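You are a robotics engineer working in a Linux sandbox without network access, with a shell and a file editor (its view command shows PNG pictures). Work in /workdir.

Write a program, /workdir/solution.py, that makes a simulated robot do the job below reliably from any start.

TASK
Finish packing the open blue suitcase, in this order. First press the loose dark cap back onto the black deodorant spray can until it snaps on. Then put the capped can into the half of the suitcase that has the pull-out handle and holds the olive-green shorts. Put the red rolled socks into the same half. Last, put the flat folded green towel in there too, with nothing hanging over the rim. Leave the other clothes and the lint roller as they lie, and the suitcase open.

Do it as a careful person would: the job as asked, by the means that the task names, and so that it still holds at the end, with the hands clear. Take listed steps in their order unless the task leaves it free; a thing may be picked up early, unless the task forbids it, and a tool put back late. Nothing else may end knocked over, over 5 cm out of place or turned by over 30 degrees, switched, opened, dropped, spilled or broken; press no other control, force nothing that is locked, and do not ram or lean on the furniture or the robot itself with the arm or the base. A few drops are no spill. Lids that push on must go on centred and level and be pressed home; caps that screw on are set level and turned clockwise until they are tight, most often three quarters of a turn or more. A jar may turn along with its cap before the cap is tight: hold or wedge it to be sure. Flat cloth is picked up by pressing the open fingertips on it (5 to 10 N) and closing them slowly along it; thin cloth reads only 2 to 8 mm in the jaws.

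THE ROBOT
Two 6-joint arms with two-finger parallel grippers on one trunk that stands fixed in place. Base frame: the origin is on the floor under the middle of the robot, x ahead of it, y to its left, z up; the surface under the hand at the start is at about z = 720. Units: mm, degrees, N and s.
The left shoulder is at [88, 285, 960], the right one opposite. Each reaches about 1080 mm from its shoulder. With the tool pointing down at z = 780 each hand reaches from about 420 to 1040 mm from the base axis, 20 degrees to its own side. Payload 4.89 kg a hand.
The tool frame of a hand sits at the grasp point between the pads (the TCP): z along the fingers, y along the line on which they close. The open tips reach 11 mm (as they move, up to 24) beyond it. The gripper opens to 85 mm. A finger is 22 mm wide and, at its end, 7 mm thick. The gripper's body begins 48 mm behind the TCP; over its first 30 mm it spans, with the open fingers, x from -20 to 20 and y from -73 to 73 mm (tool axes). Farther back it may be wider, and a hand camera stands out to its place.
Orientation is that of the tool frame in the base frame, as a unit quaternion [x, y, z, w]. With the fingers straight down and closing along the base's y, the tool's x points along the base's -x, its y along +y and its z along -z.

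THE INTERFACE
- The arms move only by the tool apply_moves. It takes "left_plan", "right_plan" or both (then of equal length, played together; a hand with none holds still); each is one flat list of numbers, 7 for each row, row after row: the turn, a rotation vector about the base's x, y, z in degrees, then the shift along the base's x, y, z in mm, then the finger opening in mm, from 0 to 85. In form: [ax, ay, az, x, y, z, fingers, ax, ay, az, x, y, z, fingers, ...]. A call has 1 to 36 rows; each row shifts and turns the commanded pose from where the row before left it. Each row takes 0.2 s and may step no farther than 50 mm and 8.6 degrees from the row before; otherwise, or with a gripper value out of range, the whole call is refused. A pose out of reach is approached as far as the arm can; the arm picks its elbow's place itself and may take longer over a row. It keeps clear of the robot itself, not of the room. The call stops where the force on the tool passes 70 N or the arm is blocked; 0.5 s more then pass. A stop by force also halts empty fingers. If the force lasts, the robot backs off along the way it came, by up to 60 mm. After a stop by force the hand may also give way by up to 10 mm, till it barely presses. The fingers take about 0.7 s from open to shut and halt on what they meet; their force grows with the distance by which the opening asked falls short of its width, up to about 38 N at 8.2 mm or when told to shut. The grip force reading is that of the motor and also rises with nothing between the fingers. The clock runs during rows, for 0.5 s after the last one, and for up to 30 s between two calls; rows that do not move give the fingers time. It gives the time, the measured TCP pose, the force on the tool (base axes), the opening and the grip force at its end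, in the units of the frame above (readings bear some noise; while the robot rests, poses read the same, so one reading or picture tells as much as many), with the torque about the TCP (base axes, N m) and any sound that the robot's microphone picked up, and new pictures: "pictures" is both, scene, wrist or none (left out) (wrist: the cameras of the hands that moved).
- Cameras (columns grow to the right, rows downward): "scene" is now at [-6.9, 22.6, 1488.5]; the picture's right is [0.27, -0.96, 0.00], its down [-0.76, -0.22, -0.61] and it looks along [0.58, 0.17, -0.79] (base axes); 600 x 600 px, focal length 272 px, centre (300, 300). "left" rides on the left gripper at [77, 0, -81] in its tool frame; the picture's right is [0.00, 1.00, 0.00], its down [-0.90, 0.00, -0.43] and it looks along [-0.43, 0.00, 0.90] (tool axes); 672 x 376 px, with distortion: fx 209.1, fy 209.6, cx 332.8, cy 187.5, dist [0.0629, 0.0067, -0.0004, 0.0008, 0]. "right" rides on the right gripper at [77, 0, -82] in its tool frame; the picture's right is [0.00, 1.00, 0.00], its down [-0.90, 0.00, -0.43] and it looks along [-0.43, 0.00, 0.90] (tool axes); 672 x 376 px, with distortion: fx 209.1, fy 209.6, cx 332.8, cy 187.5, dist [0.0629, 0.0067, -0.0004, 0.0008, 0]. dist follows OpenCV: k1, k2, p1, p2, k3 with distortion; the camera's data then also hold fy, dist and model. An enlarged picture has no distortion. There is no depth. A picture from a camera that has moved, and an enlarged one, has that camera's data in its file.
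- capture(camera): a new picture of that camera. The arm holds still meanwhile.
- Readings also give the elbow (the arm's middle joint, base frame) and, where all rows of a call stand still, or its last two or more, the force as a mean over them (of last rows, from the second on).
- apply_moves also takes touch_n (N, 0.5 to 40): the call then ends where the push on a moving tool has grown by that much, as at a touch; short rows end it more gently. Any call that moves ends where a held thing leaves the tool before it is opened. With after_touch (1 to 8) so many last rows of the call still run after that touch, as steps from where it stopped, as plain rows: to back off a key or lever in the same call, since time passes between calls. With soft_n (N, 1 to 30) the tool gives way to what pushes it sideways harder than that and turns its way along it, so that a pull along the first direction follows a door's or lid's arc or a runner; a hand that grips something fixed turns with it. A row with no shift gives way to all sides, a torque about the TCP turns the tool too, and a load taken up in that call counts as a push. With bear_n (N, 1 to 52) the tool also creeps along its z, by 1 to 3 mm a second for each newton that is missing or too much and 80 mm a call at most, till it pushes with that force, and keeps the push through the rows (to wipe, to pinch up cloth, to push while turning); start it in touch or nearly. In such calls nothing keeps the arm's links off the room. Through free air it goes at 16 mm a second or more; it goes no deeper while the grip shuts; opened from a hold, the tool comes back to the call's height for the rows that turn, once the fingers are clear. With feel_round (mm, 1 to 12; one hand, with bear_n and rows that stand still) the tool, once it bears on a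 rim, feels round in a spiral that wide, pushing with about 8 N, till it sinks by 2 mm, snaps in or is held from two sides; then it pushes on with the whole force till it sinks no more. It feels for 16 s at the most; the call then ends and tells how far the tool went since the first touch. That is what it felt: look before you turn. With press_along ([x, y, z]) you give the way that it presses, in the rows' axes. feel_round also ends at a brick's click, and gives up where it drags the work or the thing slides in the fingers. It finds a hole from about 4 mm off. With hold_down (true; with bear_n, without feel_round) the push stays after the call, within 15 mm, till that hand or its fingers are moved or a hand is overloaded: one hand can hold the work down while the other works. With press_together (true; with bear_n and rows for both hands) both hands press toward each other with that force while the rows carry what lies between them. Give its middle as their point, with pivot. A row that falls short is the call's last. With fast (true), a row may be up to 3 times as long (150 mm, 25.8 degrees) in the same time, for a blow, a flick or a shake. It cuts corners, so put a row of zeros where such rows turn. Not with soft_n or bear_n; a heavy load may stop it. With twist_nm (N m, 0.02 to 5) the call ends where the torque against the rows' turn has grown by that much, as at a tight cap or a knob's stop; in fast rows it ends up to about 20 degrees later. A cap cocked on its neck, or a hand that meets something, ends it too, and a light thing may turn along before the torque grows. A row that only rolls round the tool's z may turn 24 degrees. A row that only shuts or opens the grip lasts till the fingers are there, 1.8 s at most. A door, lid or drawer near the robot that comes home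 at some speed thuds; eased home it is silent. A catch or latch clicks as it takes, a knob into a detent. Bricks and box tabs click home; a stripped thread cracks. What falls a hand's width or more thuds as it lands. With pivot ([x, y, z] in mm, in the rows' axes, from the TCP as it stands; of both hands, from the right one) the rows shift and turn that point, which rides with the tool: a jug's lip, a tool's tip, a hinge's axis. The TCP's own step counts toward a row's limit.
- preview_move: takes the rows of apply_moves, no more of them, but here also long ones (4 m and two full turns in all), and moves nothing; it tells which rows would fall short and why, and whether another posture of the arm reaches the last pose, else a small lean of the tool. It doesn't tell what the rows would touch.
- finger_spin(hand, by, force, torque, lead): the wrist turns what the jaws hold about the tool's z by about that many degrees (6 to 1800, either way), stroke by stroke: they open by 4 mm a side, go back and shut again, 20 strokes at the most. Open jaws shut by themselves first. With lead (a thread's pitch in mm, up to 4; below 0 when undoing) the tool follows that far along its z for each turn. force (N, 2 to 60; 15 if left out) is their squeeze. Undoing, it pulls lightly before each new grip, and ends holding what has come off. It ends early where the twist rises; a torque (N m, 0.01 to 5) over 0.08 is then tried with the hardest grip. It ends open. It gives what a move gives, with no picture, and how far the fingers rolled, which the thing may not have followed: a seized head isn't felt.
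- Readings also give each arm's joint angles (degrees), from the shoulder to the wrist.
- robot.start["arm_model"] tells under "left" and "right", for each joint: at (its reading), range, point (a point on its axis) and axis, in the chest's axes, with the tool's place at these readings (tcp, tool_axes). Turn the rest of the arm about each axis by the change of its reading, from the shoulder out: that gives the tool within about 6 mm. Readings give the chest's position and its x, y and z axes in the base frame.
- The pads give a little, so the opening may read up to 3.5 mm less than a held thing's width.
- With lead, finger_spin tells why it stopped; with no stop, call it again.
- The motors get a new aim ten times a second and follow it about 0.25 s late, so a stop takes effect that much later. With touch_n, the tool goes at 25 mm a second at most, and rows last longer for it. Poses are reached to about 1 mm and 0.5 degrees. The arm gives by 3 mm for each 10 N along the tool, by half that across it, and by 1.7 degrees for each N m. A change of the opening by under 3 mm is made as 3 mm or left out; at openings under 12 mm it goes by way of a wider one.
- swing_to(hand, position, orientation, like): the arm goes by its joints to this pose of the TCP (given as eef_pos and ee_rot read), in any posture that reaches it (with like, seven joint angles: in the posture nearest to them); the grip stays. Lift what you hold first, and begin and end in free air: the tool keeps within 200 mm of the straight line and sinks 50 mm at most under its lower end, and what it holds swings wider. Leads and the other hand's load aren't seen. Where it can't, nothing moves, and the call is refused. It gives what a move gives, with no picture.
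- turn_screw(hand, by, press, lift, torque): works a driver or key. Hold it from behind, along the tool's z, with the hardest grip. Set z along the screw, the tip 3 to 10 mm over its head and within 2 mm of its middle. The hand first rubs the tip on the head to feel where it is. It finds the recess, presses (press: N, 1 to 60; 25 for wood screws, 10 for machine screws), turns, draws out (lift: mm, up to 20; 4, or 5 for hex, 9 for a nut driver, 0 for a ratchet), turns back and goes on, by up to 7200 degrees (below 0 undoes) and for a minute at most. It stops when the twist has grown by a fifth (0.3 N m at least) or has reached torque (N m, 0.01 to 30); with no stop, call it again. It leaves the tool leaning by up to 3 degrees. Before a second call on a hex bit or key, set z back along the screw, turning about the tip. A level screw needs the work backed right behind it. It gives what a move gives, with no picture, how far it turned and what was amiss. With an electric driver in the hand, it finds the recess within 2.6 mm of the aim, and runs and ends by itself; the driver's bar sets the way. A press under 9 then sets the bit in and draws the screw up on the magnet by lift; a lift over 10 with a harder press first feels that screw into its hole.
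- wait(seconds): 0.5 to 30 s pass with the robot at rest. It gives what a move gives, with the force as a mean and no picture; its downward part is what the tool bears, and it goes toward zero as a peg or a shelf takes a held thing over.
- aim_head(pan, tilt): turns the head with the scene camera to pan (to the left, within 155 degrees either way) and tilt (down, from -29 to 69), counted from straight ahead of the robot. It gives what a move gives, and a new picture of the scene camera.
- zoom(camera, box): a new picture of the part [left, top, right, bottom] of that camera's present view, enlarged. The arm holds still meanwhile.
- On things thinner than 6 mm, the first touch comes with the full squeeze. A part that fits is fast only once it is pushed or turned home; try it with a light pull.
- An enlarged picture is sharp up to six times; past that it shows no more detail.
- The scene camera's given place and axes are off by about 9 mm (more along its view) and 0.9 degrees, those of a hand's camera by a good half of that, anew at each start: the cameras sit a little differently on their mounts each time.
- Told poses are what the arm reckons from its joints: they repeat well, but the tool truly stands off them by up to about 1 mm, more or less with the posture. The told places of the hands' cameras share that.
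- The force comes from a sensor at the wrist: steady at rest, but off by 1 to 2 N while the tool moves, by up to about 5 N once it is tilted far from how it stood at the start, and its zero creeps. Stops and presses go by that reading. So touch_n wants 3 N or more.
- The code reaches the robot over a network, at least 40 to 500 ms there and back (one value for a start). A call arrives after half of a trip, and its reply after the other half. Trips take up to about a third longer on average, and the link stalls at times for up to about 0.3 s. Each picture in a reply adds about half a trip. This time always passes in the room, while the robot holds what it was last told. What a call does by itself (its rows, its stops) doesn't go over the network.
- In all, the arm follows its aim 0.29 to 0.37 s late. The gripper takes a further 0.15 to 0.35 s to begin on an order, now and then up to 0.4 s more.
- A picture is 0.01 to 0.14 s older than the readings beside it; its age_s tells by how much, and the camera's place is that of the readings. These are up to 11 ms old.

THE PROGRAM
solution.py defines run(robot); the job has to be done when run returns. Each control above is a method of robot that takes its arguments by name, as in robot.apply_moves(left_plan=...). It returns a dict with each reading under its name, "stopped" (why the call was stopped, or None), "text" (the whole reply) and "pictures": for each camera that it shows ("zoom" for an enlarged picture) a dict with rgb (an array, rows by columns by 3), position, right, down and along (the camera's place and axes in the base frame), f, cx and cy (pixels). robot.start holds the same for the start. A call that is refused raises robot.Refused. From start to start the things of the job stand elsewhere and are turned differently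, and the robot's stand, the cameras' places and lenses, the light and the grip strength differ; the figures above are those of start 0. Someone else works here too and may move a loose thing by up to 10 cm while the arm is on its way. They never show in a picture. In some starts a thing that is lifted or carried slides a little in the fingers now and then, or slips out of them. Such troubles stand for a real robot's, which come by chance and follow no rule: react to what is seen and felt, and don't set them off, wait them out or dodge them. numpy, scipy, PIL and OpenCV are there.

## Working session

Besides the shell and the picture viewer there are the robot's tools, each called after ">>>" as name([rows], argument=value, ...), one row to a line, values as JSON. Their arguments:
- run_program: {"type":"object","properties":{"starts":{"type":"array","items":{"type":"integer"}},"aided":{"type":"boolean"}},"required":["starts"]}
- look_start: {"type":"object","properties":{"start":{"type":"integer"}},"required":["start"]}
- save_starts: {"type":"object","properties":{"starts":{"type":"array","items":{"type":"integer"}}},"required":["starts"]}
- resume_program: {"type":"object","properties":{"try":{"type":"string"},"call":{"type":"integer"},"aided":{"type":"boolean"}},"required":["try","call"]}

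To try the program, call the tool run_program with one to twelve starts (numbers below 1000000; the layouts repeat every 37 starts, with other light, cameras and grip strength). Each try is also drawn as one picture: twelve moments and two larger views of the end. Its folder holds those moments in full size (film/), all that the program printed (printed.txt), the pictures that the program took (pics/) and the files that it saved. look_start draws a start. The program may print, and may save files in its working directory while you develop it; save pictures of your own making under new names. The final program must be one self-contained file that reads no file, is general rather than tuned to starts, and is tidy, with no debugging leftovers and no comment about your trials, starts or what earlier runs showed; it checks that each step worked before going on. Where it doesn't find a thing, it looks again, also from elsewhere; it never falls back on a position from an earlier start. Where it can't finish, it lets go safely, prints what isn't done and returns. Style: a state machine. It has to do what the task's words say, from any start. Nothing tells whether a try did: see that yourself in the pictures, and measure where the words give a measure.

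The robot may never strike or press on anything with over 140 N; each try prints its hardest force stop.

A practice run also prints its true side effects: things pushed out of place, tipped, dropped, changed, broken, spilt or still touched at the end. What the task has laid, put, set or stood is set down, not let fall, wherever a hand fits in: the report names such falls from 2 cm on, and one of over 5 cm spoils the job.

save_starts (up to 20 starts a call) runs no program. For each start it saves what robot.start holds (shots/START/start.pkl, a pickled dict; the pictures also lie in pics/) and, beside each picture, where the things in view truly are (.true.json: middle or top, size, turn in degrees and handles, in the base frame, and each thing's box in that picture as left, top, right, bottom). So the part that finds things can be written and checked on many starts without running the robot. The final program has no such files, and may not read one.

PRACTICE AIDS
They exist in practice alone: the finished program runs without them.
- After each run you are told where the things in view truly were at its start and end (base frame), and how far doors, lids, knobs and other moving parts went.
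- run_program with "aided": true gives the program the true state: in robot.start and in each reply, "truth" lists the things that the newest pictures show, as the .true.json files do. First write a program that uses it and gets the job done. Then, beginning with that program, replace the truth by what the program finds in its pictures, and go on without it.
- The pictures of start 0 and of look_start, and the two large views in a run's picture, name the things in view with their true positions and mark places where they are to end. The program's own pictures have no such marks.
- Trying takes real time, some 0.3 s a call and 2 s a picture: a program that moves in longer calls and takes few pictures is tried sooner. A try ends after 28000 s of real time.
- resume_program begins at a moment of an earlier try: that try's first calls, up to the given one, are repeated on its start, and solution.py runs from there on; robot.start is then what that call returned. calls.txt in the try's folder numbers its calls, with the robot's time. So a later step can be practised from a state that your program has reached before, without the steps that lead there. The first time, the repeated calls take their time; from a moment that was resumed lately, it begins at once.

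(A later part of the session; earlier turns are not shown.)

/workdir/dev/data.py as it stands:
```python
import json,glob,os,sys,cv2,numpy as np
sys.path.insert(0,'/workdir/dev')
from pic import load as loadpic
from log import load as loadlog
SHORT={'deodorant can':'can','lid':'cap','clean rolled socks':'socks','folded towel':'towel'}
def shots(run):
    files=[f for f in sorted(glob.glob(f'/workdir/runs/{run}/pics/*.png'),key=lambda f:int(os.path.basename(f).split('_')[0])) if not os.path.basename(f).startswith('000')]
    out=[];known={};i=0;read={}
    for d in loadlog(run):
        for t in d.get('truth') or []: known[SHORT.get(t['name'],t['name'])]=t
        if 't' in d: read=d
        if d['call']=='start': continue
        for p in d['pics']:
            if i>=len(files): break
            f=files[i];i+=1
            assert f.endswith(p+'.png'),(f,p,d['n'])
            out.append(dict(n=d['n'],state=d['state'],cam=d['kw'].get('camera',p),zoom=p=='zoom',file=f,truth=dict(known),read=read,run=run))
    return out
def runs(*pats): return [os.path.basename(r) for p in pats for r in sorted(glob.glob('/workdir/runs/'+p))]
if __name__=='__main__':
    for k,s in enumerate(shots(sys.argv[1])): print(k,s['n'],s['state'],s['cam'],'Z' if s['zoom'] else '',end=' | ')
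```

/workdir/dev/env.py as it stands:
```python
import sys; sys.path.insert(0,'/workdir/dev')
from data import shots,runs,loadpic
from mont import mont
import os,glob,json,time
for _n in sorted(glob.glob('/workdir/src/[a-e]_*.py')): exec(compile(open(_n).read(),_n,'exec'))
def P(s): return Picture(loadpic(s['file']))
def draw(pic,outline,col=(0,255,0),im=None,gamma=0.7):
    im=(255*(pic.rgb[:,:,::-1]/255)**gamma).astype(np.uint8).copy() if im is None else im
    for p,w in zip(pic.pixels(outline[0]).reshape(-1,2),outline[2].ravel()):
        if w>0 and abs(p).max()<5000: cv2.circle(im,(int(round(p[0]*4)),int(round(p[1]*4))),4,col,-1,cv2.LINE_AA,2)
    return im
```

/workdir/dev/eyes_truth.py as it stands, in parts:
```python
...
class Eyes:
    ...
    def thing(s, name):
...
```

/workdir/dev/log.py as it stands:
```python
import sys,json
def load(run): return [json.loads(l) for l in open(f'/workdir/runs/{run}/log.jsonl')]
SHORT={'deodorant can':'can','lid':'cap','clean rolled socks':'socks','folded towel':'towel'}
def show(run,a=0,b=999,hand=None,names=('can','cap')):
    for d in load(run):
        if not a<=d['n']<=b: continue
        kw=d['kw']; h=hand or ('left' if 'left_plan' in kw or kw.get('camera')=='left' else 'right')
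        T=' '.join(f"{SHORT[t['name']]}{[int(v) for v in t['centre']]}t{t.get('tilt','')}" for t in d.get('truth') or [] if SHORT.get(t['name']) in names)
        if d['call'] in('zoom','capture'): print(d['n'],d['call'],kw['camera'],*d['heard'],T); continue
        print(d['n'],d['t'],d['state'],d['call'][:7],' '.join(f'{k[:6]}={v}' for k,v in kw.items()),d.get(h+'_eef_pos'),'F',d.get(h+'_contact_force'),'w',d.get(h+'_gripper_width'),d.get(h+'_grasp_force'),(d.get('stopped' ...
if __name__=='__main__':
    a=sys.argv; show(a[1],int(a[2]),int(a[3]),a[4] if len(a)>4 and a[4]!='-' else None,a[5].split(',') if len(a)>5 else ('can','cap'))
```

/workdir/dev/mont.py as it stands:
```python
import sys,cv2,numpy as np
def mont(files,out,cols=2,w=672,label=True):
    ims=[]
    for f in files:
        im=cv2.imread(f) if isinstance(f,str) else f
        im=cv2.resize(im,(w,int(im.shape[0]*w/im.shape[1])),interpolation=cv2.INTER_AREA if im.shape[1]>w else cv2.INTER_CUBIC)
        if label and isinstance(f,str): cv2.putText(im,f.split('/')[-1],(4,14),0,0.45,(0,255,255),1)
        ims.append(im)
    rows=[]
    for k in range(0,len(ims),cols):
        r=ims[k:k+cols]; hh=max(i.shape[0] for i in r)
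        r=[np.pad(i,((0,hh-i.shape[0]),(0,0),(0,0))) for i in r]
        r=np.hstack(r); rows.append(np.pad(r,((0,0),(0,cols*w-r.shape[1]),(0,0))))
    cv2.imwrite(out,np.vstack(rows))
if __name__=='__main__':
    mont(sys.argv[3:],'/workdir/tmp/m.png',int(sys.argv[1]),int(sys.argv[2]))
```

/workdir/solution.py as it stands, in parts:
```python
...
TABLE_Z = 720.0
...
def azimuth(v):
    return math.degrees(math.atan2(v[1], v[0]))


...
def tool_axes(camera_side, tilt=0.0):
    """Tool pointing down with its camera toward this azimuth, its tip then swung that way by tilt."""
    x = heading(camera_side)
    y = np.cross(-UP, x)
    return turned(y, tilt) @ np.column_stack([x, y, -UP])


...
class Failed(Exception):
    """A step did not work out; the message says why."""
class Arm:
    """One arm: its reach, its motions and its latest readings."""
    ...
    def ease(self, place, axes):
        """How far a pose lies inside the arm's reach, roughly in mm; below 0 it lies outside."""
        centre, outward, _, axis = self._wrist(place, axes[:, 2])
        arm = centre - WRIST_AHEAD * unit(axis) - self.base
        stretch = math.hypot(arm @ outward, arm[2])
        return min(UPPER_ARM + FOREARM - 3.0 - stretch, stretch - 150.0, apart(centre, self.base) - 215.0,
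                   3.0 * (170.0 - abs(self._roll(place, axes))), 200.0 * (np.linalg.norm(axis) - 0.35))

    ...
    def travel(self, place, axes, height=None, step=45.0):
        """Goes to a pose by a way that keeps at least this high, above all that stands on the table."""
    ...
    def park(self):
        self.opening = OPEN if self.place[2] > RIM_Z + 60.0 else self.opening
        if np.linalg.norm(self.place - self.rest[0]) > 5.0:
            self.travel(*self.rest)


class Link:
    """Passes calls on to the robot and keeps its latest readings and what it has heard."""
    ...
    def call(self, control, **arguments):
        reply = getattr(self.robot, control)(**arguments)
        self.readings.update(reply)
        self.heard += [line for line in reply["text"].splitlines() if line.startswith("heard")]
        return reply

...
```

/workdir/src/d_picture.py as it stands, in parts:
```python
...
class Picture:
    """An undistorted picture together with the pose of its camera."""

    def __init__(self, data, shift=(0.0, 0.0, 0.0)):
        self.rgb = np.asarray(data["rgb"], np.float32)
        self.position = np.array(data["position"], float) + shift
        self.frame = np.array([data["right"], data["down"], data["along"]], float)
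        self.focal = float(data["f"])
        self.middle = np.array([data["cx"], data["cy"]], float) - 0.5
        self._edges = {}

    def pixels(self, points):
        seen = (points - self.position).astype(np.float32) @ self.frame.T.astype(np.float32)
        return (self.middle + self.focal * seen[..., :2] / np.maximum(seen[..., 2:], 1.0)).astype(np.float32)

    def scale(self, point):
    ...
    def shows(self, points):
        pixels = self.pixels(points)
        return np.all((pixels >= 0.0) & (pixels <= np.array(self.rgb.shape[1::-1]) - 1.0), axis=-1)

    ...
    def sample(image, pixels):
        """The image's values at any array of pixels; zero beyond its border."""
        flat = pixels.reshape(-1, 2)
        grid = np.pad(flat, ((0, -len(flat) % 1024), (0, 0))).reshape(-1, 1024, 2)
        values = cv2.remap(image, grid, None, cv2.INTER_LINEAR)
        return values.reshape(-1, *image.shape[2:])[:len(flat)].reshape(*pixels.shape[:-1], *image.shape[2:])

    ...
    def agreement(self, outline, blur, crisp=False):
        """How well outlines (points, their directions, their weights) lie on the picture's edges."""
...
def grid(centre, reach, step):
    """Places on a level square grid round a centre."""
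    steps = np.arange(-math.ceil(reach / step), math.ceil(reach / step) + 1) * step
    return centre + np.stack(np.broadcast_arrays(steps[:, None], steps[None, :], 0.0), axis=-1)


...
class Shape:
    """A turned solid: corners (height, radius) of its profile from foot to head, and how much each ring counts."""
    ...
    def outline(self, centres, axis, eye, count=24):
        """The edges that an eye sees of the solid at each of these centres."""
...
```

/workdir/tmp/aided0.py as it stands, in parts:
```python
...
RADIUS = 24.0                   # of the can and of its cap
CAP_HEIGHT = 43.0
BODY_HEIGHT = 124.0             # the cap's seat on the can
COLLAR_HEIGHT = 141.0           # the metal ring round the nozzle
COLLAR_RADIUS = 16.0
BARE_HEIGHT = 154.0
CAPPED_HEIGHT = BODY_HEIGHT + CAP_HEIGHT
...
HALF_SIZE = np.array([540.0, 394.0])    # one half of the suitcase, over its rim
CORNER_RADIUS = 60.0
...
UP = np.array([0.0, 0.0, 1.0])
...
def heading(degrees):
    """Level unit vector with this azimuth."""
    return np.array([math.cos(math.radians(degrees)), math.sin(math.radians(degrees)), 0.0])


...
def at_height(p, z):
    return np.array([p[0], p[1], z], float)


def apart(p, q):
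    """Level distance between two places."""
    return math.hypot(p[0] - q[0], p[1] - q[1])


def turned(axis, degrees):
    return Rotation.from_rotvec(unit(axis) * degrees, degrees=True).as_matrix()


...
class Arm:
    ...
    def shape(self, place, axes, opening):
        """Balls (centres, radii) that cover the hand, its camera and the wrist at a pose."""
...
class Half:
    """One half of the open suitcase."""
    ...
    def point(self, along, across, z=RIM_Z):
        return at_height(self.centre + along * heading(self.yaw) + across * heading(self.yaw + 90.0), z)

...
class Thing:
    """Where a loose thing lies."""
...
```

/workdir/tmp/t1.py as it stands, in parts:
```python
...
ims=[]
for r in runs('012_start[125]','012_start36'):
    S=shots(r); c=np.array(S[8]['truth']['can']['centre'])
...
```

View /workdir/tmp/m.png

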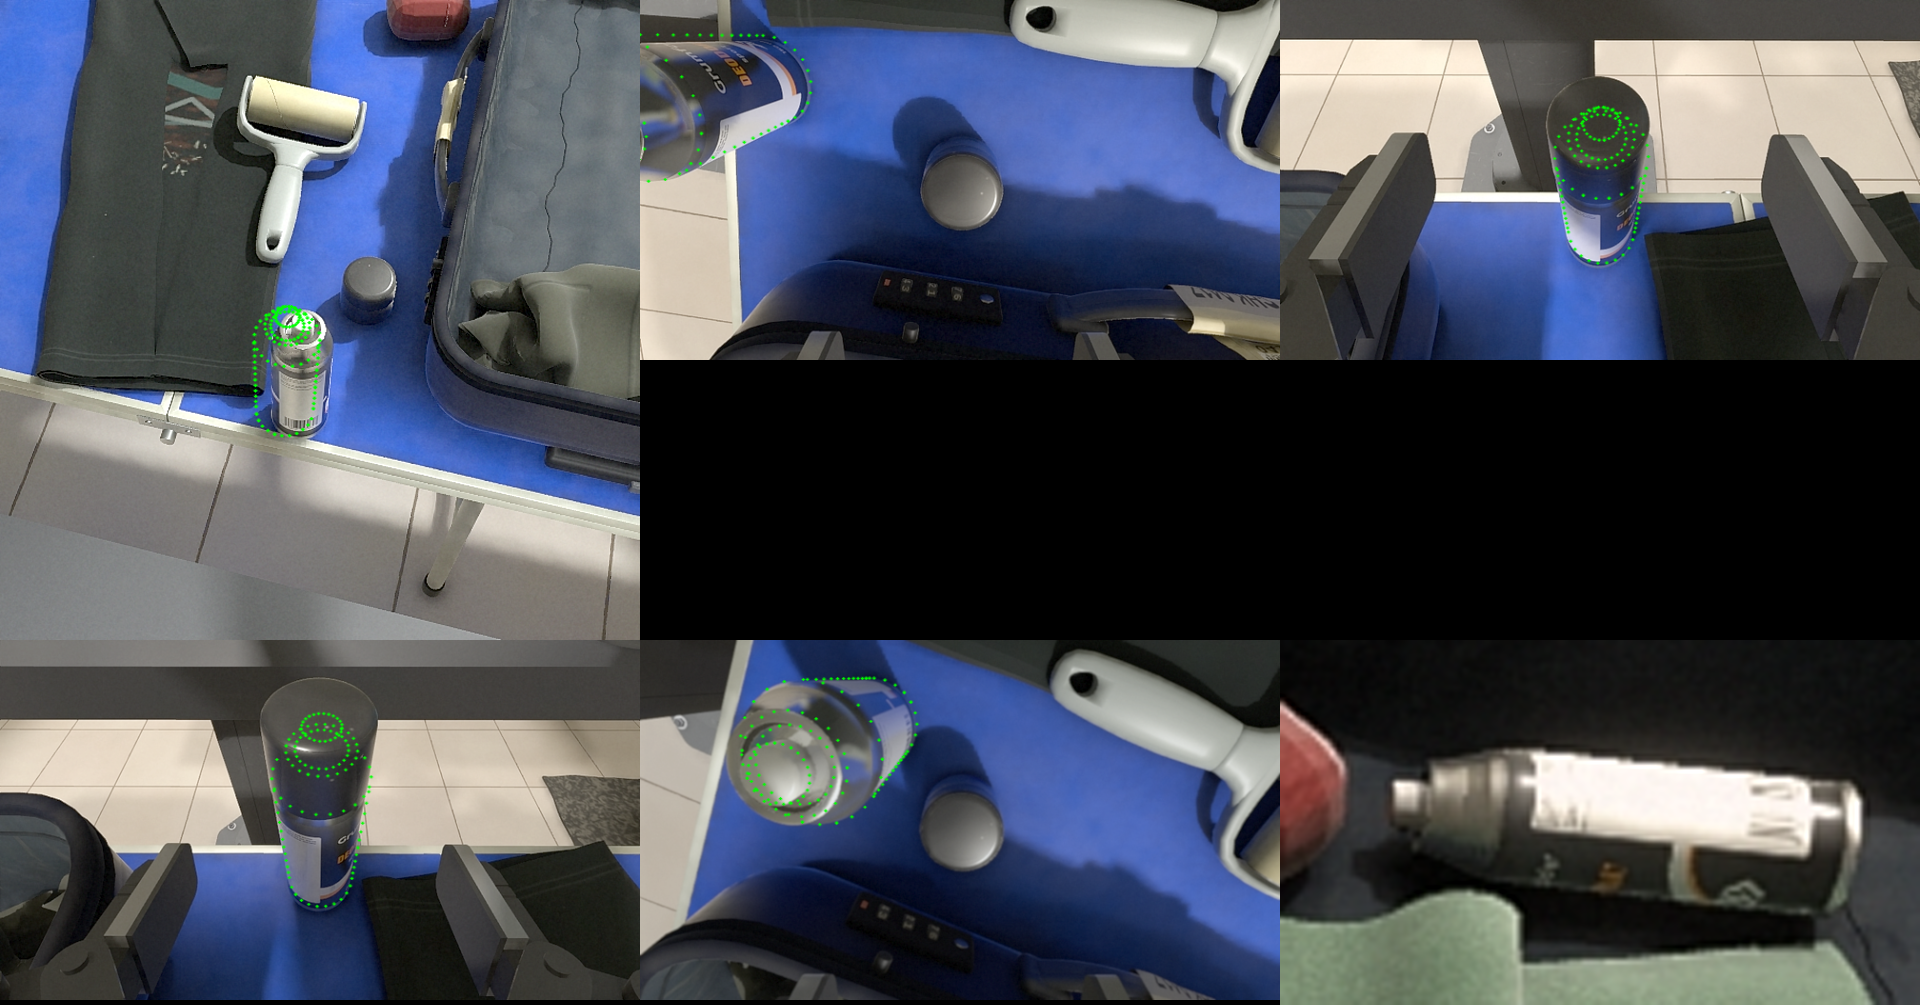

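```bash
cd /workdir; cat >> src/d_picture.py <<'E'


BARE_CAN = Shape(((0.0, RADIUS), (BODY_HEIGHT, RADIUS), (137.0, COLLAR_RADIUS), (COLLAR_HEIGHT, COLLAR_RADIUS),
                  (COLLAR_HEIGHT, 13.0), (COLLAR_HEIGHT, 8.0), (BARE_HEIGHT, 8.0)), (0.7, 0.7, 0, 1, 0.7, 0, 1), 1.5)
CAPPED_CAN = Shape(((0.0, RADIUS), (BODY_HEIGHT - 1.0, RADIUS), (CAPPED_HEIGHT - 2.0, RADIUS - 0.5)), (0.8, 0.5, 1), 1.5)
CAP = Shape(((0.0, RADIUS), (CAP_HEIGHT - 2.0, RADIUS - 0.5)), (0.6, 1), 0.4)


def peaks(scores, count, spacing):
    """Indices of the highest local maxima."""
    tops = np.argwhere(scores == ndimage.maximum_filter(scores, size=spacing))
    return [tuple(top) for top in tops[np.argsort(-scores[tuple(tops.T)])[:count]]]


def polish(picture, shape, thing, reach=4.0):
    """Moves a guess, and turns it if it lies, till the outline sits best; gives (score, thing)."""
    centre, axis, scale = thing.centre, thing.axis, picture.scale(thing.centre)
    for step in (reach / 3.0, reach / 9.0, reach / 27.0):
        axes = [axis] if abs(axis[2]) > 0.9 else [turned(UP, turn * step) @ axis for turn in (-4, -2, 0, 2, 4)]
        places = grid(centre, 3.0 * step, step).reshape(-1, 3)
        blur = scale * max(0.6 * step, 0.5)
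        scores = np.array([picture.agreement(shape.outline(places, way, picture.position, 48), blur, True) for way in axes])
        way, place = np.unravel_index(scores.argmax(), scores.shape)
        centre, axis = places[place], axes[way]
    score = picture.agreement(shape.outline(centre, axis, picture.position, 48), 0.8 * scale)
    return float(score), Thing(centre, axis)


def matches(picture, shape, centre, reach, axes=(UP,), count=6):
    """The best matches (score, thing) of a shape whose middle is level with centre and within reach of it."""
    step = 3.0 if len(axes) == 1 else 5.0
    places = grid(centre, reach, step)
    inside = picture.shows(places) & (np.linalg.norm(places - centre, axis=-1) <= reach + step)
    if not inside.any():
        return []
    scores = np.full((len(axes), *inside.shape), -1.0)
    for layer, axis in zip(scores, axes):
        layer[inside] = np.concatenate([
            picture.agreement(shape.outline(part, axis, picture.position, 16), 0.5 * step * picture.scale(centre))
            for part in np.array_split(places[inside], 1 + inside.sum() // 4000)])
    found = [polish(picture, shape, Thing(places[row, column], axes[way]), 1.3 * step)
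             for way, row, column in peaks(scores, count, (3, 7, 7))]
    return sorted(found, key=lambda match: -match[0])
E
cat > tmp/t2.py <<'E'
exec(open('/workdir/dev/env.py').read())
R=runs('010_start0','012_*')
def test(k,name,shape,reach,state=None):
    rows=[];t0=time.time()
    for r in R:
        S=shots(r)
        if k>=len(S) or not S[k]['zoom']: continue
        s=S[k]; T=s['truth']
        c=np.array(T[name]['centre']) if name in T else np.array(T['suitcase']['centre'])+[-161,244,0]
        c=at_height(c,720+shape.length/2)
        m=matches(P(s),shape,c,reach); tol=35 if s['cam']=='scene' else 14
        good=[x for x in m if apart(x[1].centre,c)<tol]; bad=[x for x in m if not good or apart(x[1].centre,good[0][1].centre)>20]
        rows.append((good[0][0] if good else 0,bad[0][0] if bad else 0,apart(good[0][1].centre,c) if good else 99))
    rows=np.array(rows); print(k,s['state'],s['cam'],name,'t%.1f'%((time.time()-t0)/len(rows))); print('  true ',rows[:,0].round(2)); print('  false',rows[:,1].round(2)); print('  err  ',rows[:,2].round(1))
np.set_printoptions(linewidth=200)
if __name__=='__main__':
    for k in (1,4): test(k,'can',BARE_CAN,400); test(k,'cap',CAP,400)
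    for k in (8,10,12,24): test(k,'can',BARE_CAN,120)
    for k in (8,15,17): test(k,'cap',CAP,120)
    for k in (30,33,35): test(k,'can',CAPPED_CAN,120)
E
python3 tmp/t2.py
```

```text
1 survey scene can t0.7
  true  [0.76 0.71 0.73 0.78 0.73 0.81 0.75 0.79 0.75 0.74 0.77]
  false [0.37 0.32 0.31 0.36 0.34 0.4  0.34 0.35 0.34 0.34 0.34]
  err   [18.4  7.5 19.6  4.3 11.7 18.3 11.6  3.2 10.2  9.7  9. ]
1 survey scene cap t0.4
  true  [0.68 0.6  0.54 0.65 0.66 0.74 0.64 0.61 0.67 0.58 0.71]
  false [0.62 0.48 0.52 0.54 0.55 0.53 0.54 0.58 0.59 0.51 0.6 ]
  err   [20.1  8.4 22.5  1.1 13.1 20.8 13.3  2.6 11.8 11.9  9.1]
4 survey scene can t0.6
  true  [0.71 0.7  0.73 0.77 0.74 0.82 0.72 0.76 0.7  0.73 0.76]
  false [0.34 0.32 0.27 0.38 0.29 0.36 0.35 0.28 0.3  0.28 0.3 ]
  err   [18.5  7.8 20.   4.2 11.9 18.2 11.8  3.3 10.4  9.3  8.8]
4 survey scene cap t0.4
  true  [0.72 0.66 0.54 0.77 0.72 0.76 0.73 0.64 0.72 0.63 0.79]
  false [0.62 0.49 0.49 0.52 0.52 0.52 0.52 0.56 0.51 0.5  0.56]
  err   [18.2  7.7 21.9  1.4 13.7 22.  14.5  2.1 10.7 13.8  8.6]
8 survey right can t0.3
  true  [0.8  0.82 0.82 0.72 0.79 0.76 0.81 0.82 0.8  0.6  0.82]
  false [0.39 0.37 0.35 0.37 0.37 0.35 0.4  0.4  0.39 0.32 0.35]
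  err   [ 2.3  2.1  3.9  7.8  0.2  4.3 10.   3.4  7.   6.8  8.2]
10 survey right can t0.3
  true  [0.79 0.74 0.79 0.74 0.78 0.72 0.74 0.8  0.8  0.57 0.82]
  false [0.23 0.37 0.33 0.23 0.25 0.32 0.26 0.23 0.19 0.22 0.24]
  err   [1.1 1.3 3.2 7.3 1.6 4.8 8.6 2.4 7.9 9.5 7.6]
12 survey right can t0.3
  true  [0.82 0.85 0.83 0.75 0.79 0.76 0.78 0.84 0.81 0.6  0.81]
  false [0.44 0.39 0.35 0.41 0.39 0.32 0.36 0.39 0.44 0.38 0.38]
  err   [ 0.6  0.6  5.2  6.9  2.6  3.7  9.8  4.5  7.3 11.5  8.7]
24 seat_cap right can t0.4
  true  [0.79 0.67 0.73 0.72 0.77 0.65 0.72 0.83 0.79 0.62 0.75]
  false [0.23 0.17 0.19 0.23 0.23 0.21 0.21 0.25 0.25 0.23 0.25]
  err   [ 0.5  0.9  4.2  6.9  2.3  3.7  9.7  4.6  7.6 11.   8.2]
8 survey right cap t0.3
  true  [0.83 0.9  0.72 0.73 0.73 0.68 0.85 0.87 0.75 0.   0.69]
  false [0.83 0.83 0.79 0.7  0.8  0.74 0.82 0.86 0.57 0.79 0.87]
  err   [ 2.5  2.6  4.7 11.5  1.6  6.9 11.6  3.6  7.  99.  13. ]
15 take_cap right cap t0.3
  true  [0.81 0.86 0.69 0.67 0.8  0.55 0.86 0.84 0.8  0.5  0.75]
  false [0.35 0.56 0.56 0.47 0.48 0.46 0.42 0.37 0.31 0.33 0.36]
  err   [ 1.6  3.1  4.8  4.   2.5  9.5 10.2  4.6  7.4  4.4  8. ]
17 take_cap right cap t0.4
  true  [0.79 0.7  0.5  0.43 0.82 0.46 0.83 0.78 0.74 0.31 0.5 ]
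  false [0.24 0.26 0.28 0.24 0.23 0.25 0.22 0.25 0.25 0.25 0.28]
  err   [1.7 5.6 5.8 2.7 3.  7.7 7.8 7.  7.  7.5 6.4]
30 seat_cap right can t0.3
  true  [0.82 0.79 0.62 0.67 0.56 0.38 0.86 0.82 0.82 0.35 0.63]
  false [0.33 0.36 0.4  0.34 0.37 0.3  0.32 0.27 0.39 0.26 0.41]
  err   [1.7 3.9 4.8 3.4 8.3 8.9 9.  5.  7.3 2.7 7.3]
33 take_can left can t0.4
  true  [0.54 0.84 0.5  0.33 0.64 0.66 0.6  0.52 0.45 0.71 0.57]
  false [0.28 0.31 0.3  0.31 0.35 0.28 0.36 0.31 0.34 0.33 0.31]
  err   [10.3  5.1  7.8  3.8  2.3  8.5  3.1  8.3  9.9  5.2  8.5]
35 take_can left can t0.3
  true  [0.53 0.73 0.52 0.4  0.55 0.54 0.63 0.48 0.47 0.67 0.45]
  false [0.35 0.34 0.32 0.49 0.35 0.4  0.44 0.35 0.34 0.34 0.35]
  err   [11.4 10.6  6.2  7.9  4.6 10.3  2.   8.8 11.1  5.7  7.7]
```

```bash
cd /workdir
cat > tmp/t3.py <<'E'
exec(open('/workdir/dev/env.py').read())
ims=[]
for r in runs('010_start0','012_start[2345]','012_start36'):
    S=shots(r); s=S[1]; pic=P(s); c=at_height(np.array(s['truth']['suitcase']['centre'])+[-161,244,0],741.5)
    for sc,t in matches(pic,CAP,c,500,count=10)[:7]:
        im=draw(pic,CAP.outline(t.centre,UP,pic.position,12)); u,v=pic.pixels(t.centre).astype(int); im=np.pad(im,((40,40),(40,40),(0,0)))[v:v+80,u:u+80]
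        im=cv2.resize(im,(200,200),interpolation=cv2.INTER_CUBIC); cv2.putText(im,'%.2f %d'%(sc,apart(t.centre,c)),(2,14),0,.5,(0,255,255)); ims.append(im)
mont(ims,'/workdir/tmp/m.png',7,200)
E
python3 tmp/t3.py
```

```text
(no output)
```

View /workdir/tmp/m.png

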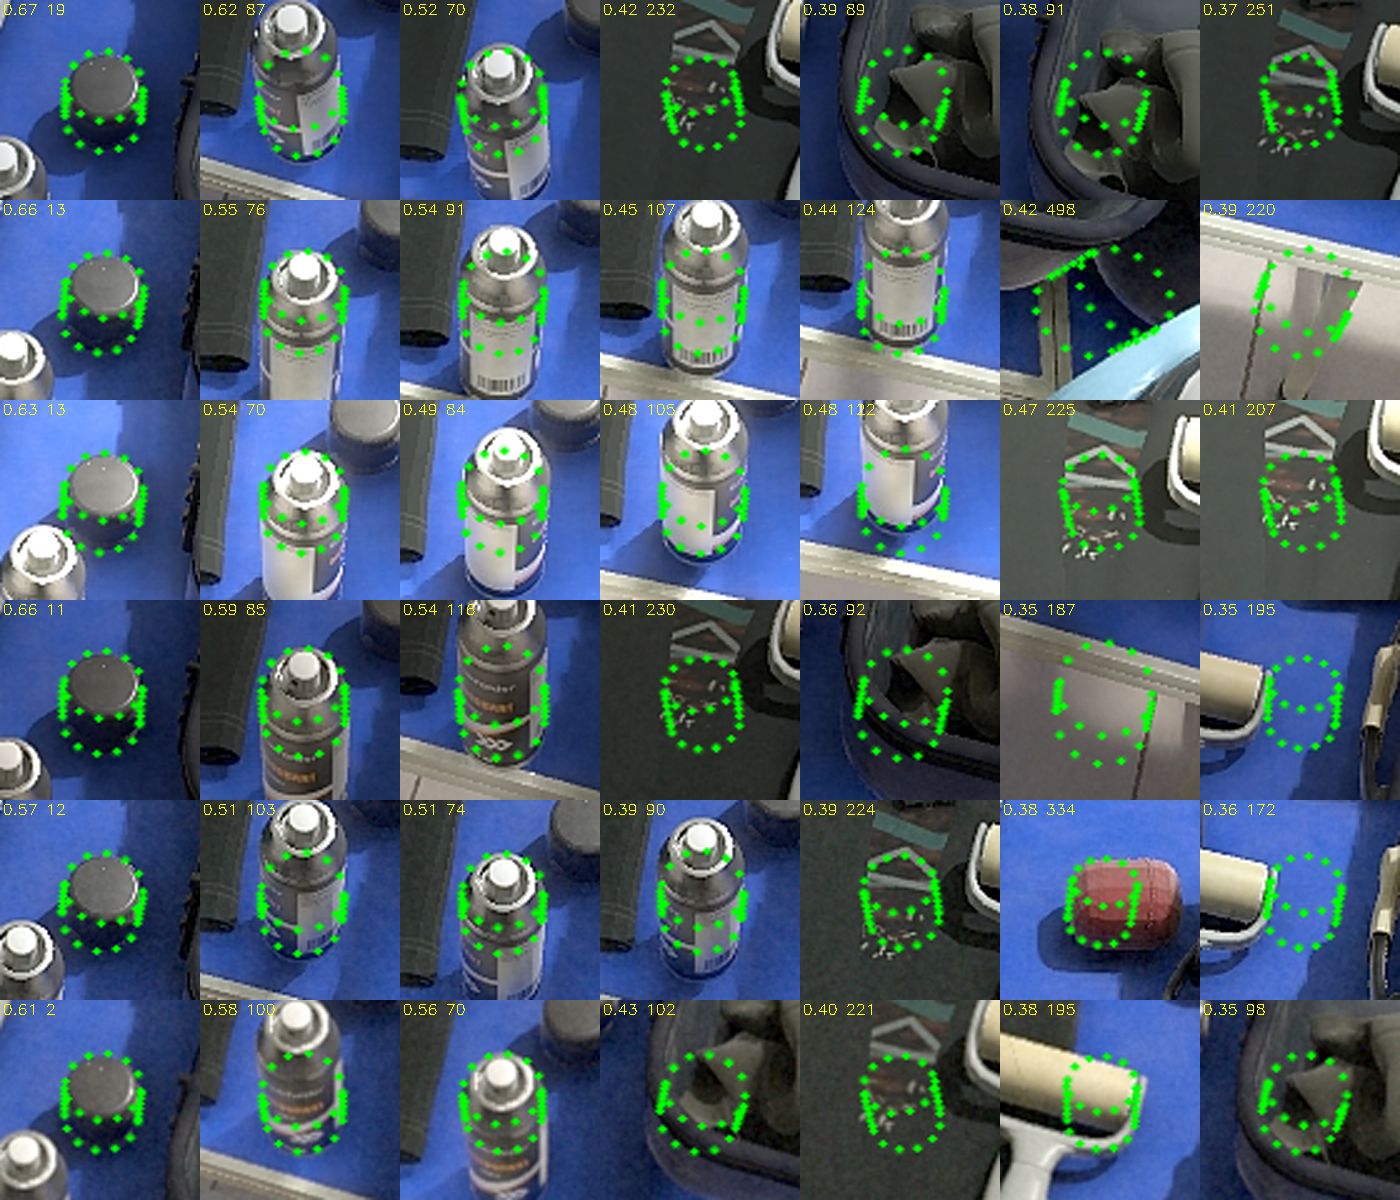

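```bash
cd /workdir; cat > tmp/t4.py <<'E'
exec(open('/workdir/dev/env.py').read())
def loop(inset,n=64):
    a=HALF_SIZE/2-CORNER_RADIUS; r=CORNER_RADIUS-inset; pts=[];dirs=[]
    for k,(sx,sy) in enumerate(((1,1),(-1,1),(-1,-1),(1,-1))):
        c=np.array([sx*a[0],sy*a[1],0]); nx=np.array([(-1,1),(-1,-1),(1,-1),(1,1)][k]+(0,))*np.append(a,0)
        for t in (15,45,75): pts.append(c+r*heading(90*k+t)); dirs.append(heading(90*k+t+90))
        for s in np.linspace(0.04,.96,12): pts.append(c+s*(nx-c)+r*heading(90*k+90)); dirs.append(heading(90*k+180))
    return np.array(pts),np.array(dirs)
if __name__=='__main__':
  ims=[]
  for r in runs('010_start0','012_start2'):
    S=shots(r); s=S[1]; pic=P(s); can=np.array(s['truth']['can']['centre'])
    m=matches(pic,BARE_CAN,can,40)[0][1]; pic.position+=can-m.centre
    c=at_height(np.array(s['truth']['suitcase']['centre'])+[-1.5,-13,0],0); im=None
    for inset,z,col in ((0,840,(0,255,0)),(14,840,(0,255,255)),(14,746,(0,0,255)),(0,720,(255,0,255))):
        p,d=loop(inset)
        for dy in (0,-406): im=draw(pic,(p+c+[0,dy,z],d,np.ones(len(p))),col,im,.55)
    ims.append(cv2.resize(im[100:520,150:600],None,fx=2,fy=2,interpolation=cv2.INTER_CUBIC))
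  mont(ims,'/workdir/tmp/m.png',2,900)
E
python3 tmp/t4.py
```

```text
(no output)
```

View /workdir/tmp/m.png

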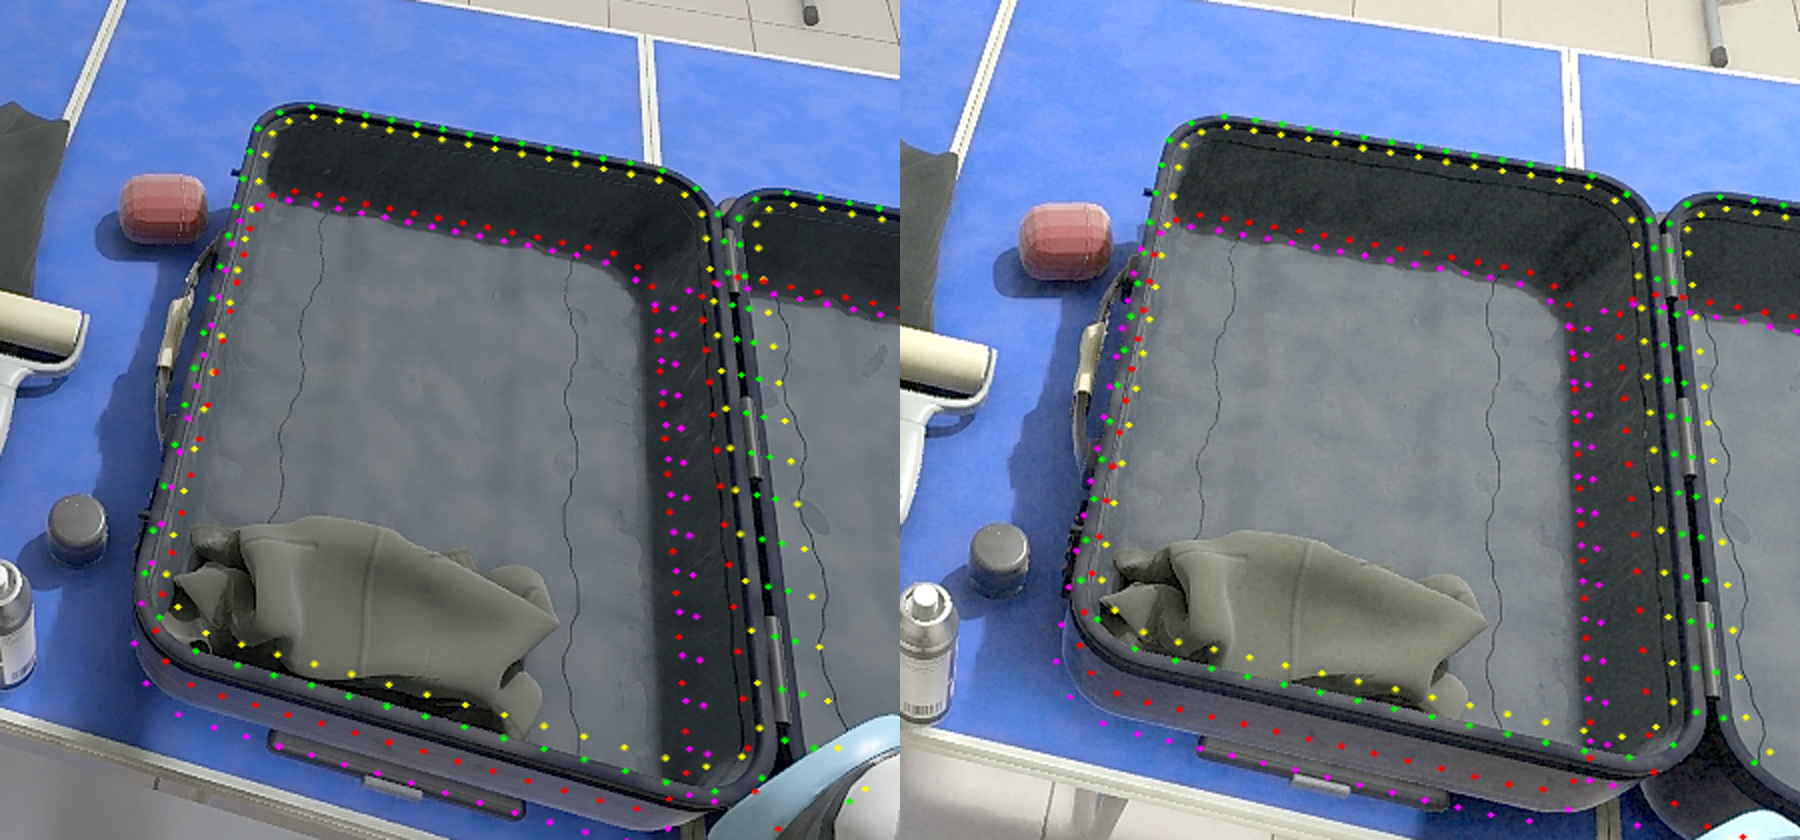

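```bash
cd /workdir; cat > tmp/t5.py <<'E'
exec(open('/workdir/dev/env.py').read())
from log import load
r='012_start2'; S=shots(r); L={d['n']:d for d in load(r)}
for k in (1,4,8,15,17,20,48,50):
    s=S[k]; z=loadpic(s['file']); p=loadpic(S[k-1]['file']); b=L[s['n']]['kw']['box']; h,w=z['rgb'].shape[:2]
    m=z['f']/p['f']
    print(s['cam'],b,(w,h),'m %.2f'%m,'ideal box',np.round([p['cx']-z['cx']/m,p['cy']-z['cy']/m,p['cx']+(w-z['cx'])/m,p['cy']+(h-z['cy'])/m],1),(z['position']-p['position']).round(1),(z['along']-p['along']).round(4),z.get('fy'))
print({k:v for k,v in p.items() if k!='rgb'})
import pickle
for s in range(0,37,4):
    st=pickle.load(open(f'/workdir/shots/{s}/start.pkl','rb')); q=st['pictures']['left']; A=Rotation.from_quat(st['left_ee_rot']).as_matrix()
    print(s,q['f'],q['cx'],q['cy'],q['dist'][:2],(A.T@(q['position']-st['left_eef_pos'])).round(1),(A.T@q['along']).round(3),st['head pan, tilt'],st['pictures']['scene']['f'])
E
python3 tmp/t5.py
```

```text
scene [240, 125, 491, 376] (600, 600) m 2.39 ideal box [240. 125. 491. 376.] [0.  0.1 0. ] [ 0.     -0.0001  0.    ] None
scene [237, 216, 387, 366] (600, 600) m 4.00 ideal box [237. 216. 387. 366.] [0. 0. 0.] [ 0.     -0.0001  0.    ] None
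right [253, 8, 414, 169] (672, 378) m 2.47 ideal box [197.4  16.4 469.5 169.5] [0. 0. 0.] [ 0.0001 -0.0001  0.    ] None
right [247, 66, 419, 238] (672, 378) m 2.24 ideal box [182.7  68.9 483.2 237.9] [-0.2 -0.2  0.1] [ 0.0004  0.0003 -0.0001] None
right [266, 133, 397, 265] (672, 378) m 2.89 ideal box [215.1 133.4 447.9 264.4] [0.  0.  0.1] [0.0001 0.     0.    ] None
right [244, 165, 421, 343] (672, 378) m 2.19 ideal box [179.  165.2 485.9 337.8] [0. 0. 0.] [-0.0001  0.      0.    ] None
left [221, 0, 448, 203] (672, 378) m 1.95 ideal box [162.1   9.5 506.5 203.2] [0.1 0.  0.1] [-0.0006  0.0003 -0.0002] None
left [44, 0, 413, 350] (672, 378) m 1.14 ideal box [ 12.8  11.1 602.7 343. ] [ 0.  -0.5  0.4] [0.0004 0.0009 0.0001] None
{'position': array([375.4, 744.6, 920.9]), 'right': array([ 0.0155,  0.9888, -0.1485]), 'down': array([0.9036, 0.0497, 0.4254]), 'along': array([ 0.428 , -0.1408, -0.8928]), 'f': 209.1, 'cx': 332.8, 'cy': 187.5, 'fy': 209.6, 'dist': array([ 0.0629,  0.0067, -0.0004,  0.0008,  0.    ]), 'model': 'radial', 'age_s': 0.015}
0 209.1 332.8 187.5 [0.0629 0.0067] [ 77.5   1.1 -82.3] [-0.431 -0.     0.902] [15.9, 52.6] 271.6
4 209.1 332.8 187.5 [0.0629 0.0067] [ 76.    1.  -82.4] [-0.43  -0.     0.903] [16.2, 48.3] 305.2
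8 209.1 332.8 187.5 [0.0629 0.0067] [ 77.2  -1.7 -83.1] [-0.43   0.     0.903] [21.8, 62.3] 237.3
12 209.1 332.8 187.5 [0.0629 0.0067] [ 77.8  -1.1 -83. ] [-0.429  0.002  0.903] [17.3, 64.2] 254.8
16 209.1 332.8 187.5 [0.0629 0.0067] [ 77.9  -0.4 -82.4] [-0.431 -0.     0.903] [16.1, 60.3] 297.5
20 209.1 332.8 187.5 [0.0629 0.0067] [ 78.2  -0.5 -82.7] [-0.429  0.001  0.903] [18.1, 51.7] 307.4
24 209.1 332.8 187.5 [0.0629 0.0067] [ 75.5   0.4 -82.7] [-0.43   0.     0.903] [21.1, 57.8] 245.6
28 209.1 332.8 187.5 [0.0629 0.0067] [ 78.1  -0.9 -82.9] [-0.431 -0.     0.902] [17.1, 54.5] 234.3
32 209.1 332.8 187.5 [0.0629 0.0067] [ 78.4  -0.5 -82.9] [-0.431 -0.001  0.902] [17.3, 55.7] 292.7
36 209.1 332.8 187.5 [0.0629 0.0067] [ 75.8  -1.8 -82.1] [-0.429 -0.002  0.903] [17.4, 65.4] 225.8
```

```bash
cd /workdir; python3 - <<'E'
s=open('src/d_picture.py').read()
s=s.replace('''    def __init__(self, data, shift=(0.0, 0.0, 0.0)):
        self.rgb = np.asarray(data["rgb"], np.float32)
        self.position = np.array(data["position"], float) + shift
        self.frame = np.array([data["right"], data["down"], data["along"]], float)
        self.focal = float(data["f"])
        self.middle = np.array([data["cx"], data["cy"]], float) - 0.5
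        self._edges = {}
''','''    def __init__(self, data, error=np.zeros(6)):
        self.rgb = np.asarray(data["rgb"], np.float32)
        self.told = np.array(data["position"], float), np.array([data["right"], data["down"], data["along"]], float)
        self.focal = float(data["f"])
        self.middle = np.array([data["cx"], data["cy"]], float) - 0.5
        self._edges = {}
        self.correct(error)

    def correct(self, error):
        """Sets the camera's pose off the told one by a shift and a turn about its own axes."""
        position, frame = self.told
        self.position = position + error[:3] @ frame
        self.frame = Rotation.from_rotvec(error[3:], degrees=True).as_matrix().T @ frame
''')
s=s.replace('''        seen = (points - self.position).astype(np.float32) @ self.frame.T.astype(np.float32)
        return (self.middle + self.focal * seen[..., :2] / np.maximum(seen[..., 2:], 1.0)).astype(np.float32)
''','''        seen = (points - self.position) @ self.frame.T
        return self.middle + self.focal * seen[..., :2] / np.maximum(seen[..., 2:], 1.0)
''')
s=s.replace("flat = pixels.reshape(-1, 2)","flat = pixels.reshape(-1, 2).astype(np.float32)")
s=s.replace('''CAPPED_CAN =''','''CAN_TOP = Shape(BARE_CAN.profile, (0, 0, 0, 1, 0.7, 0, 1), 0.0)
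CAPPED_CAN =''')
open('src/d_picture.py','w').write(s)
E
cat > src/e_eyes.py <<'E'


# ---------------------------------------------------------------- the cameras

class Camera:
    """A camera that takes enlarged pictures of places, corrected for how it truly sits."""

    def __init__(self, link, name):
        self.link, self.name = link, name
        self.plain = Picture(link.readings["pictures"][name])
        self.error = np.zeros(6)

    def _zoom(self, place, reach):
        size = np.array(self.plain.rgb.shape[1::-1])
        half = max(self.plain.scale(place) * reach, size[1] / 12.0)
        middle = np.clip(self.plain.pixels(place), 10.0, size - 10.0)
        box = np.concatenate([np.maximum(middle - half, 0), np.minimum(middle + half, size)])
        reply = self.link.call("zoom", camera=self.name, box=[int(round(v)) for v in box])
        return Picture(reply["pictures"]["zoom"], self.error)


class HeadCamera(Camera):
    def picture(self, place, reach):
        """A picture of all within reach of a place; the head turns to it if need be."""
        if not self.plain.shows(grid(place, reach, reach)).all():
            way = place - self.plain.position
            tilt = math.degrees(math.atan2(-way[2], math.hypot(way[0], way[1])))
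            if way @ self.plain.frame[2] < 0.98 * np.linalg.norm(way):
                reply = self.link.call("aim_head", pan=azimuth(way), tilt=min(tilt, 68.0))
                self.plain = Picture(reply["pictures"]["scene"])
        return self._zoom(place, reach)

    def learn(self, seen, true):
        """Shifts the camera's pose so that what was seen at one place would be seen at its true one."""
        self.error[:3] += self.plain.frame @ at_height(true - seen, 0.0)


class HandCamera(Camera):
    def __init__(self, link, arm):
        super().__init__(link, arm.name)
        self.arm = arm
        self.mount = (self.plain.position - arm.place) @ arm.axes, self.plain.frame @ arm.axes
        self.calibrated = False

    def picture(self, place, reach):
        self.plain.position = self.arm.place + self.arm.axes @ self.mount[0]
        self.plain.frame = self.mount[1] @ self.arm.axes.T
        return self._zoom(place, reach)

    def pose_over(self, place, height, side, back=0.0, aside=0.0):
        """The tool's pose that puts the camera so high over a place, and so far back and aside from it."""
        axes = tool_axes(side)
        return place + height * UP + axes @ (np.array([back, aside, 0.0]) - self.mount[0]), axes

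    def calibrate(self, can):
        """Finds how the camera truly sits from five looks at the bare can's top; gives the can's place."""
        def poses(side):
            top = at_height(can.centre, TABLE_Z + COLLAR_HEIGHT)
            return [self.pose_over(top, height, side + turn, back, aside) for height, turn, back, aside in (
                (230, -90, 0, 0), (165, 0, 120, 0), (165, 0, 40, 100), (165, 0, 40, -100), (160, 90, 0, 0))]

        side = max(range(0, 360, 15), key=lambda side: min(self.arm.ease(*pose) for pose in poses(side)))
        looks = []
        for index in range(5):
            self.arm.travel(*poses(side)[index], height=TABLE_Z + 205.0)
            picture = self.picture(at_height(can.centre, TABLE_Z + COLLAR_HEIGHT), 55.0 if looks else 90.0)
            score, seen = max(matches(picture, CAN_TOP, can.centre, 30.0 if looks else 70.0), key=lambda m: m[0])
            if score < 0.45:
                raise Failed("the can's top was not seen where the can had stood")
            can = can if looks else seen
            looks.append((picture, picture.pixels(at_height(seen.centre, TABLE_Z + COLLAR_HEIGHT))))

        def misfit(guess):
            top, misses = at_height(guess[6:], TABLE_Z + COLLAR_HEIGHT), []
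            for picture, pixel in looks:
                picture.correct(guess[:6])
                misses.append((picture.pixels(top) - pixel) / picture.scale(top))
            return np.concatenate([*misses, 0.4 * guess[:6] / (4.0, 4.0, 4.0, 0.5, 0.5, 0.5)])

        fit = optimize.least_squares(misfit, np.concatenate([np.zeros(6), can.centre[:2]]))
        print('calib', side, fit.x.round(2), fit.fun[:10].round(1))
        if np.abs(fit.fun[:10]).max() > 2.0:
            raise Failed("the looks at the can's top do not agree")
        self.error, self.calibrated = fit.x[:6], True
        return Thing(at_height(fit.x[6:], can.centre[2]), UP)
E
cat > dev/job1.py <<'E'


import enum
class State(enum.Enum):
    SURVEY = enum.auto()
class Job:
    def __init__(self, robot):
        self.link = Link(robot)
        self.left, self.right = Arm(self.link, "left"), Arm(self.link, "right")
        self.head, self.hand = HeadCamera(self.link, 'scene'), HandCamera(self.link, self.left)
        self.T = {t['name']: t for t in robot.start['truth']}
    def survey(self):
        self.left.park(); self.right.park()
        c = at_height(np.array(self.T['suitcase']['centre']) + [-1.5, -13, 0], 0); half = Half(c, 0.)
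        pic = self.head.picture(np.array([480., 0, 780]), 520)
        sc, can = matches(pic, BARE_CAN, np.array([480., 100, 797]), 500)[0]
        seen = can
        can = self.hand.calibrate(can); self.head.learn(seen.centre, can.centre)
        print(sc, can.centre - self.T['deodorant can']['centre'])
        cap = at_height(c + [-160, 257, 0], 741.5)
        for h, back in ((250, 0), (200, 77)):
            self.left.travel(*self.hand.pose_over(cap, h + 20, 100, back)); pic = self.hand.picture(cap, 110)
            print([(round(s, 2), (t.centre - cap).round(1).tolist()) for s, t in matches(pic, CAP, cap, 100)[:2]])
        for along, across, side in ((0, 150, 90), (-150, 100, 90), (150, 100, 90), (-120, 60, 180)):
            self.left.travel(*self.hand.pose_over(half.point(along, across), 360 if along == 0 else 270, side))
            self.hand.picture(half.point(along, across - 130), 420)
        open('err.json', 'w').write(str(self.hand.error.tolist()))
        self.left.park(); self.hand.picture(np.array([400, 600, 720.]), 2000)
        self.head.picture(half.point(0, -100), 450)
def run(robot):
    Job(robot).survey()
E
cat src/[a-e]_*.py dev/job1.py dev/logwrap.py > solution.py
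```

```text
(no output)
```

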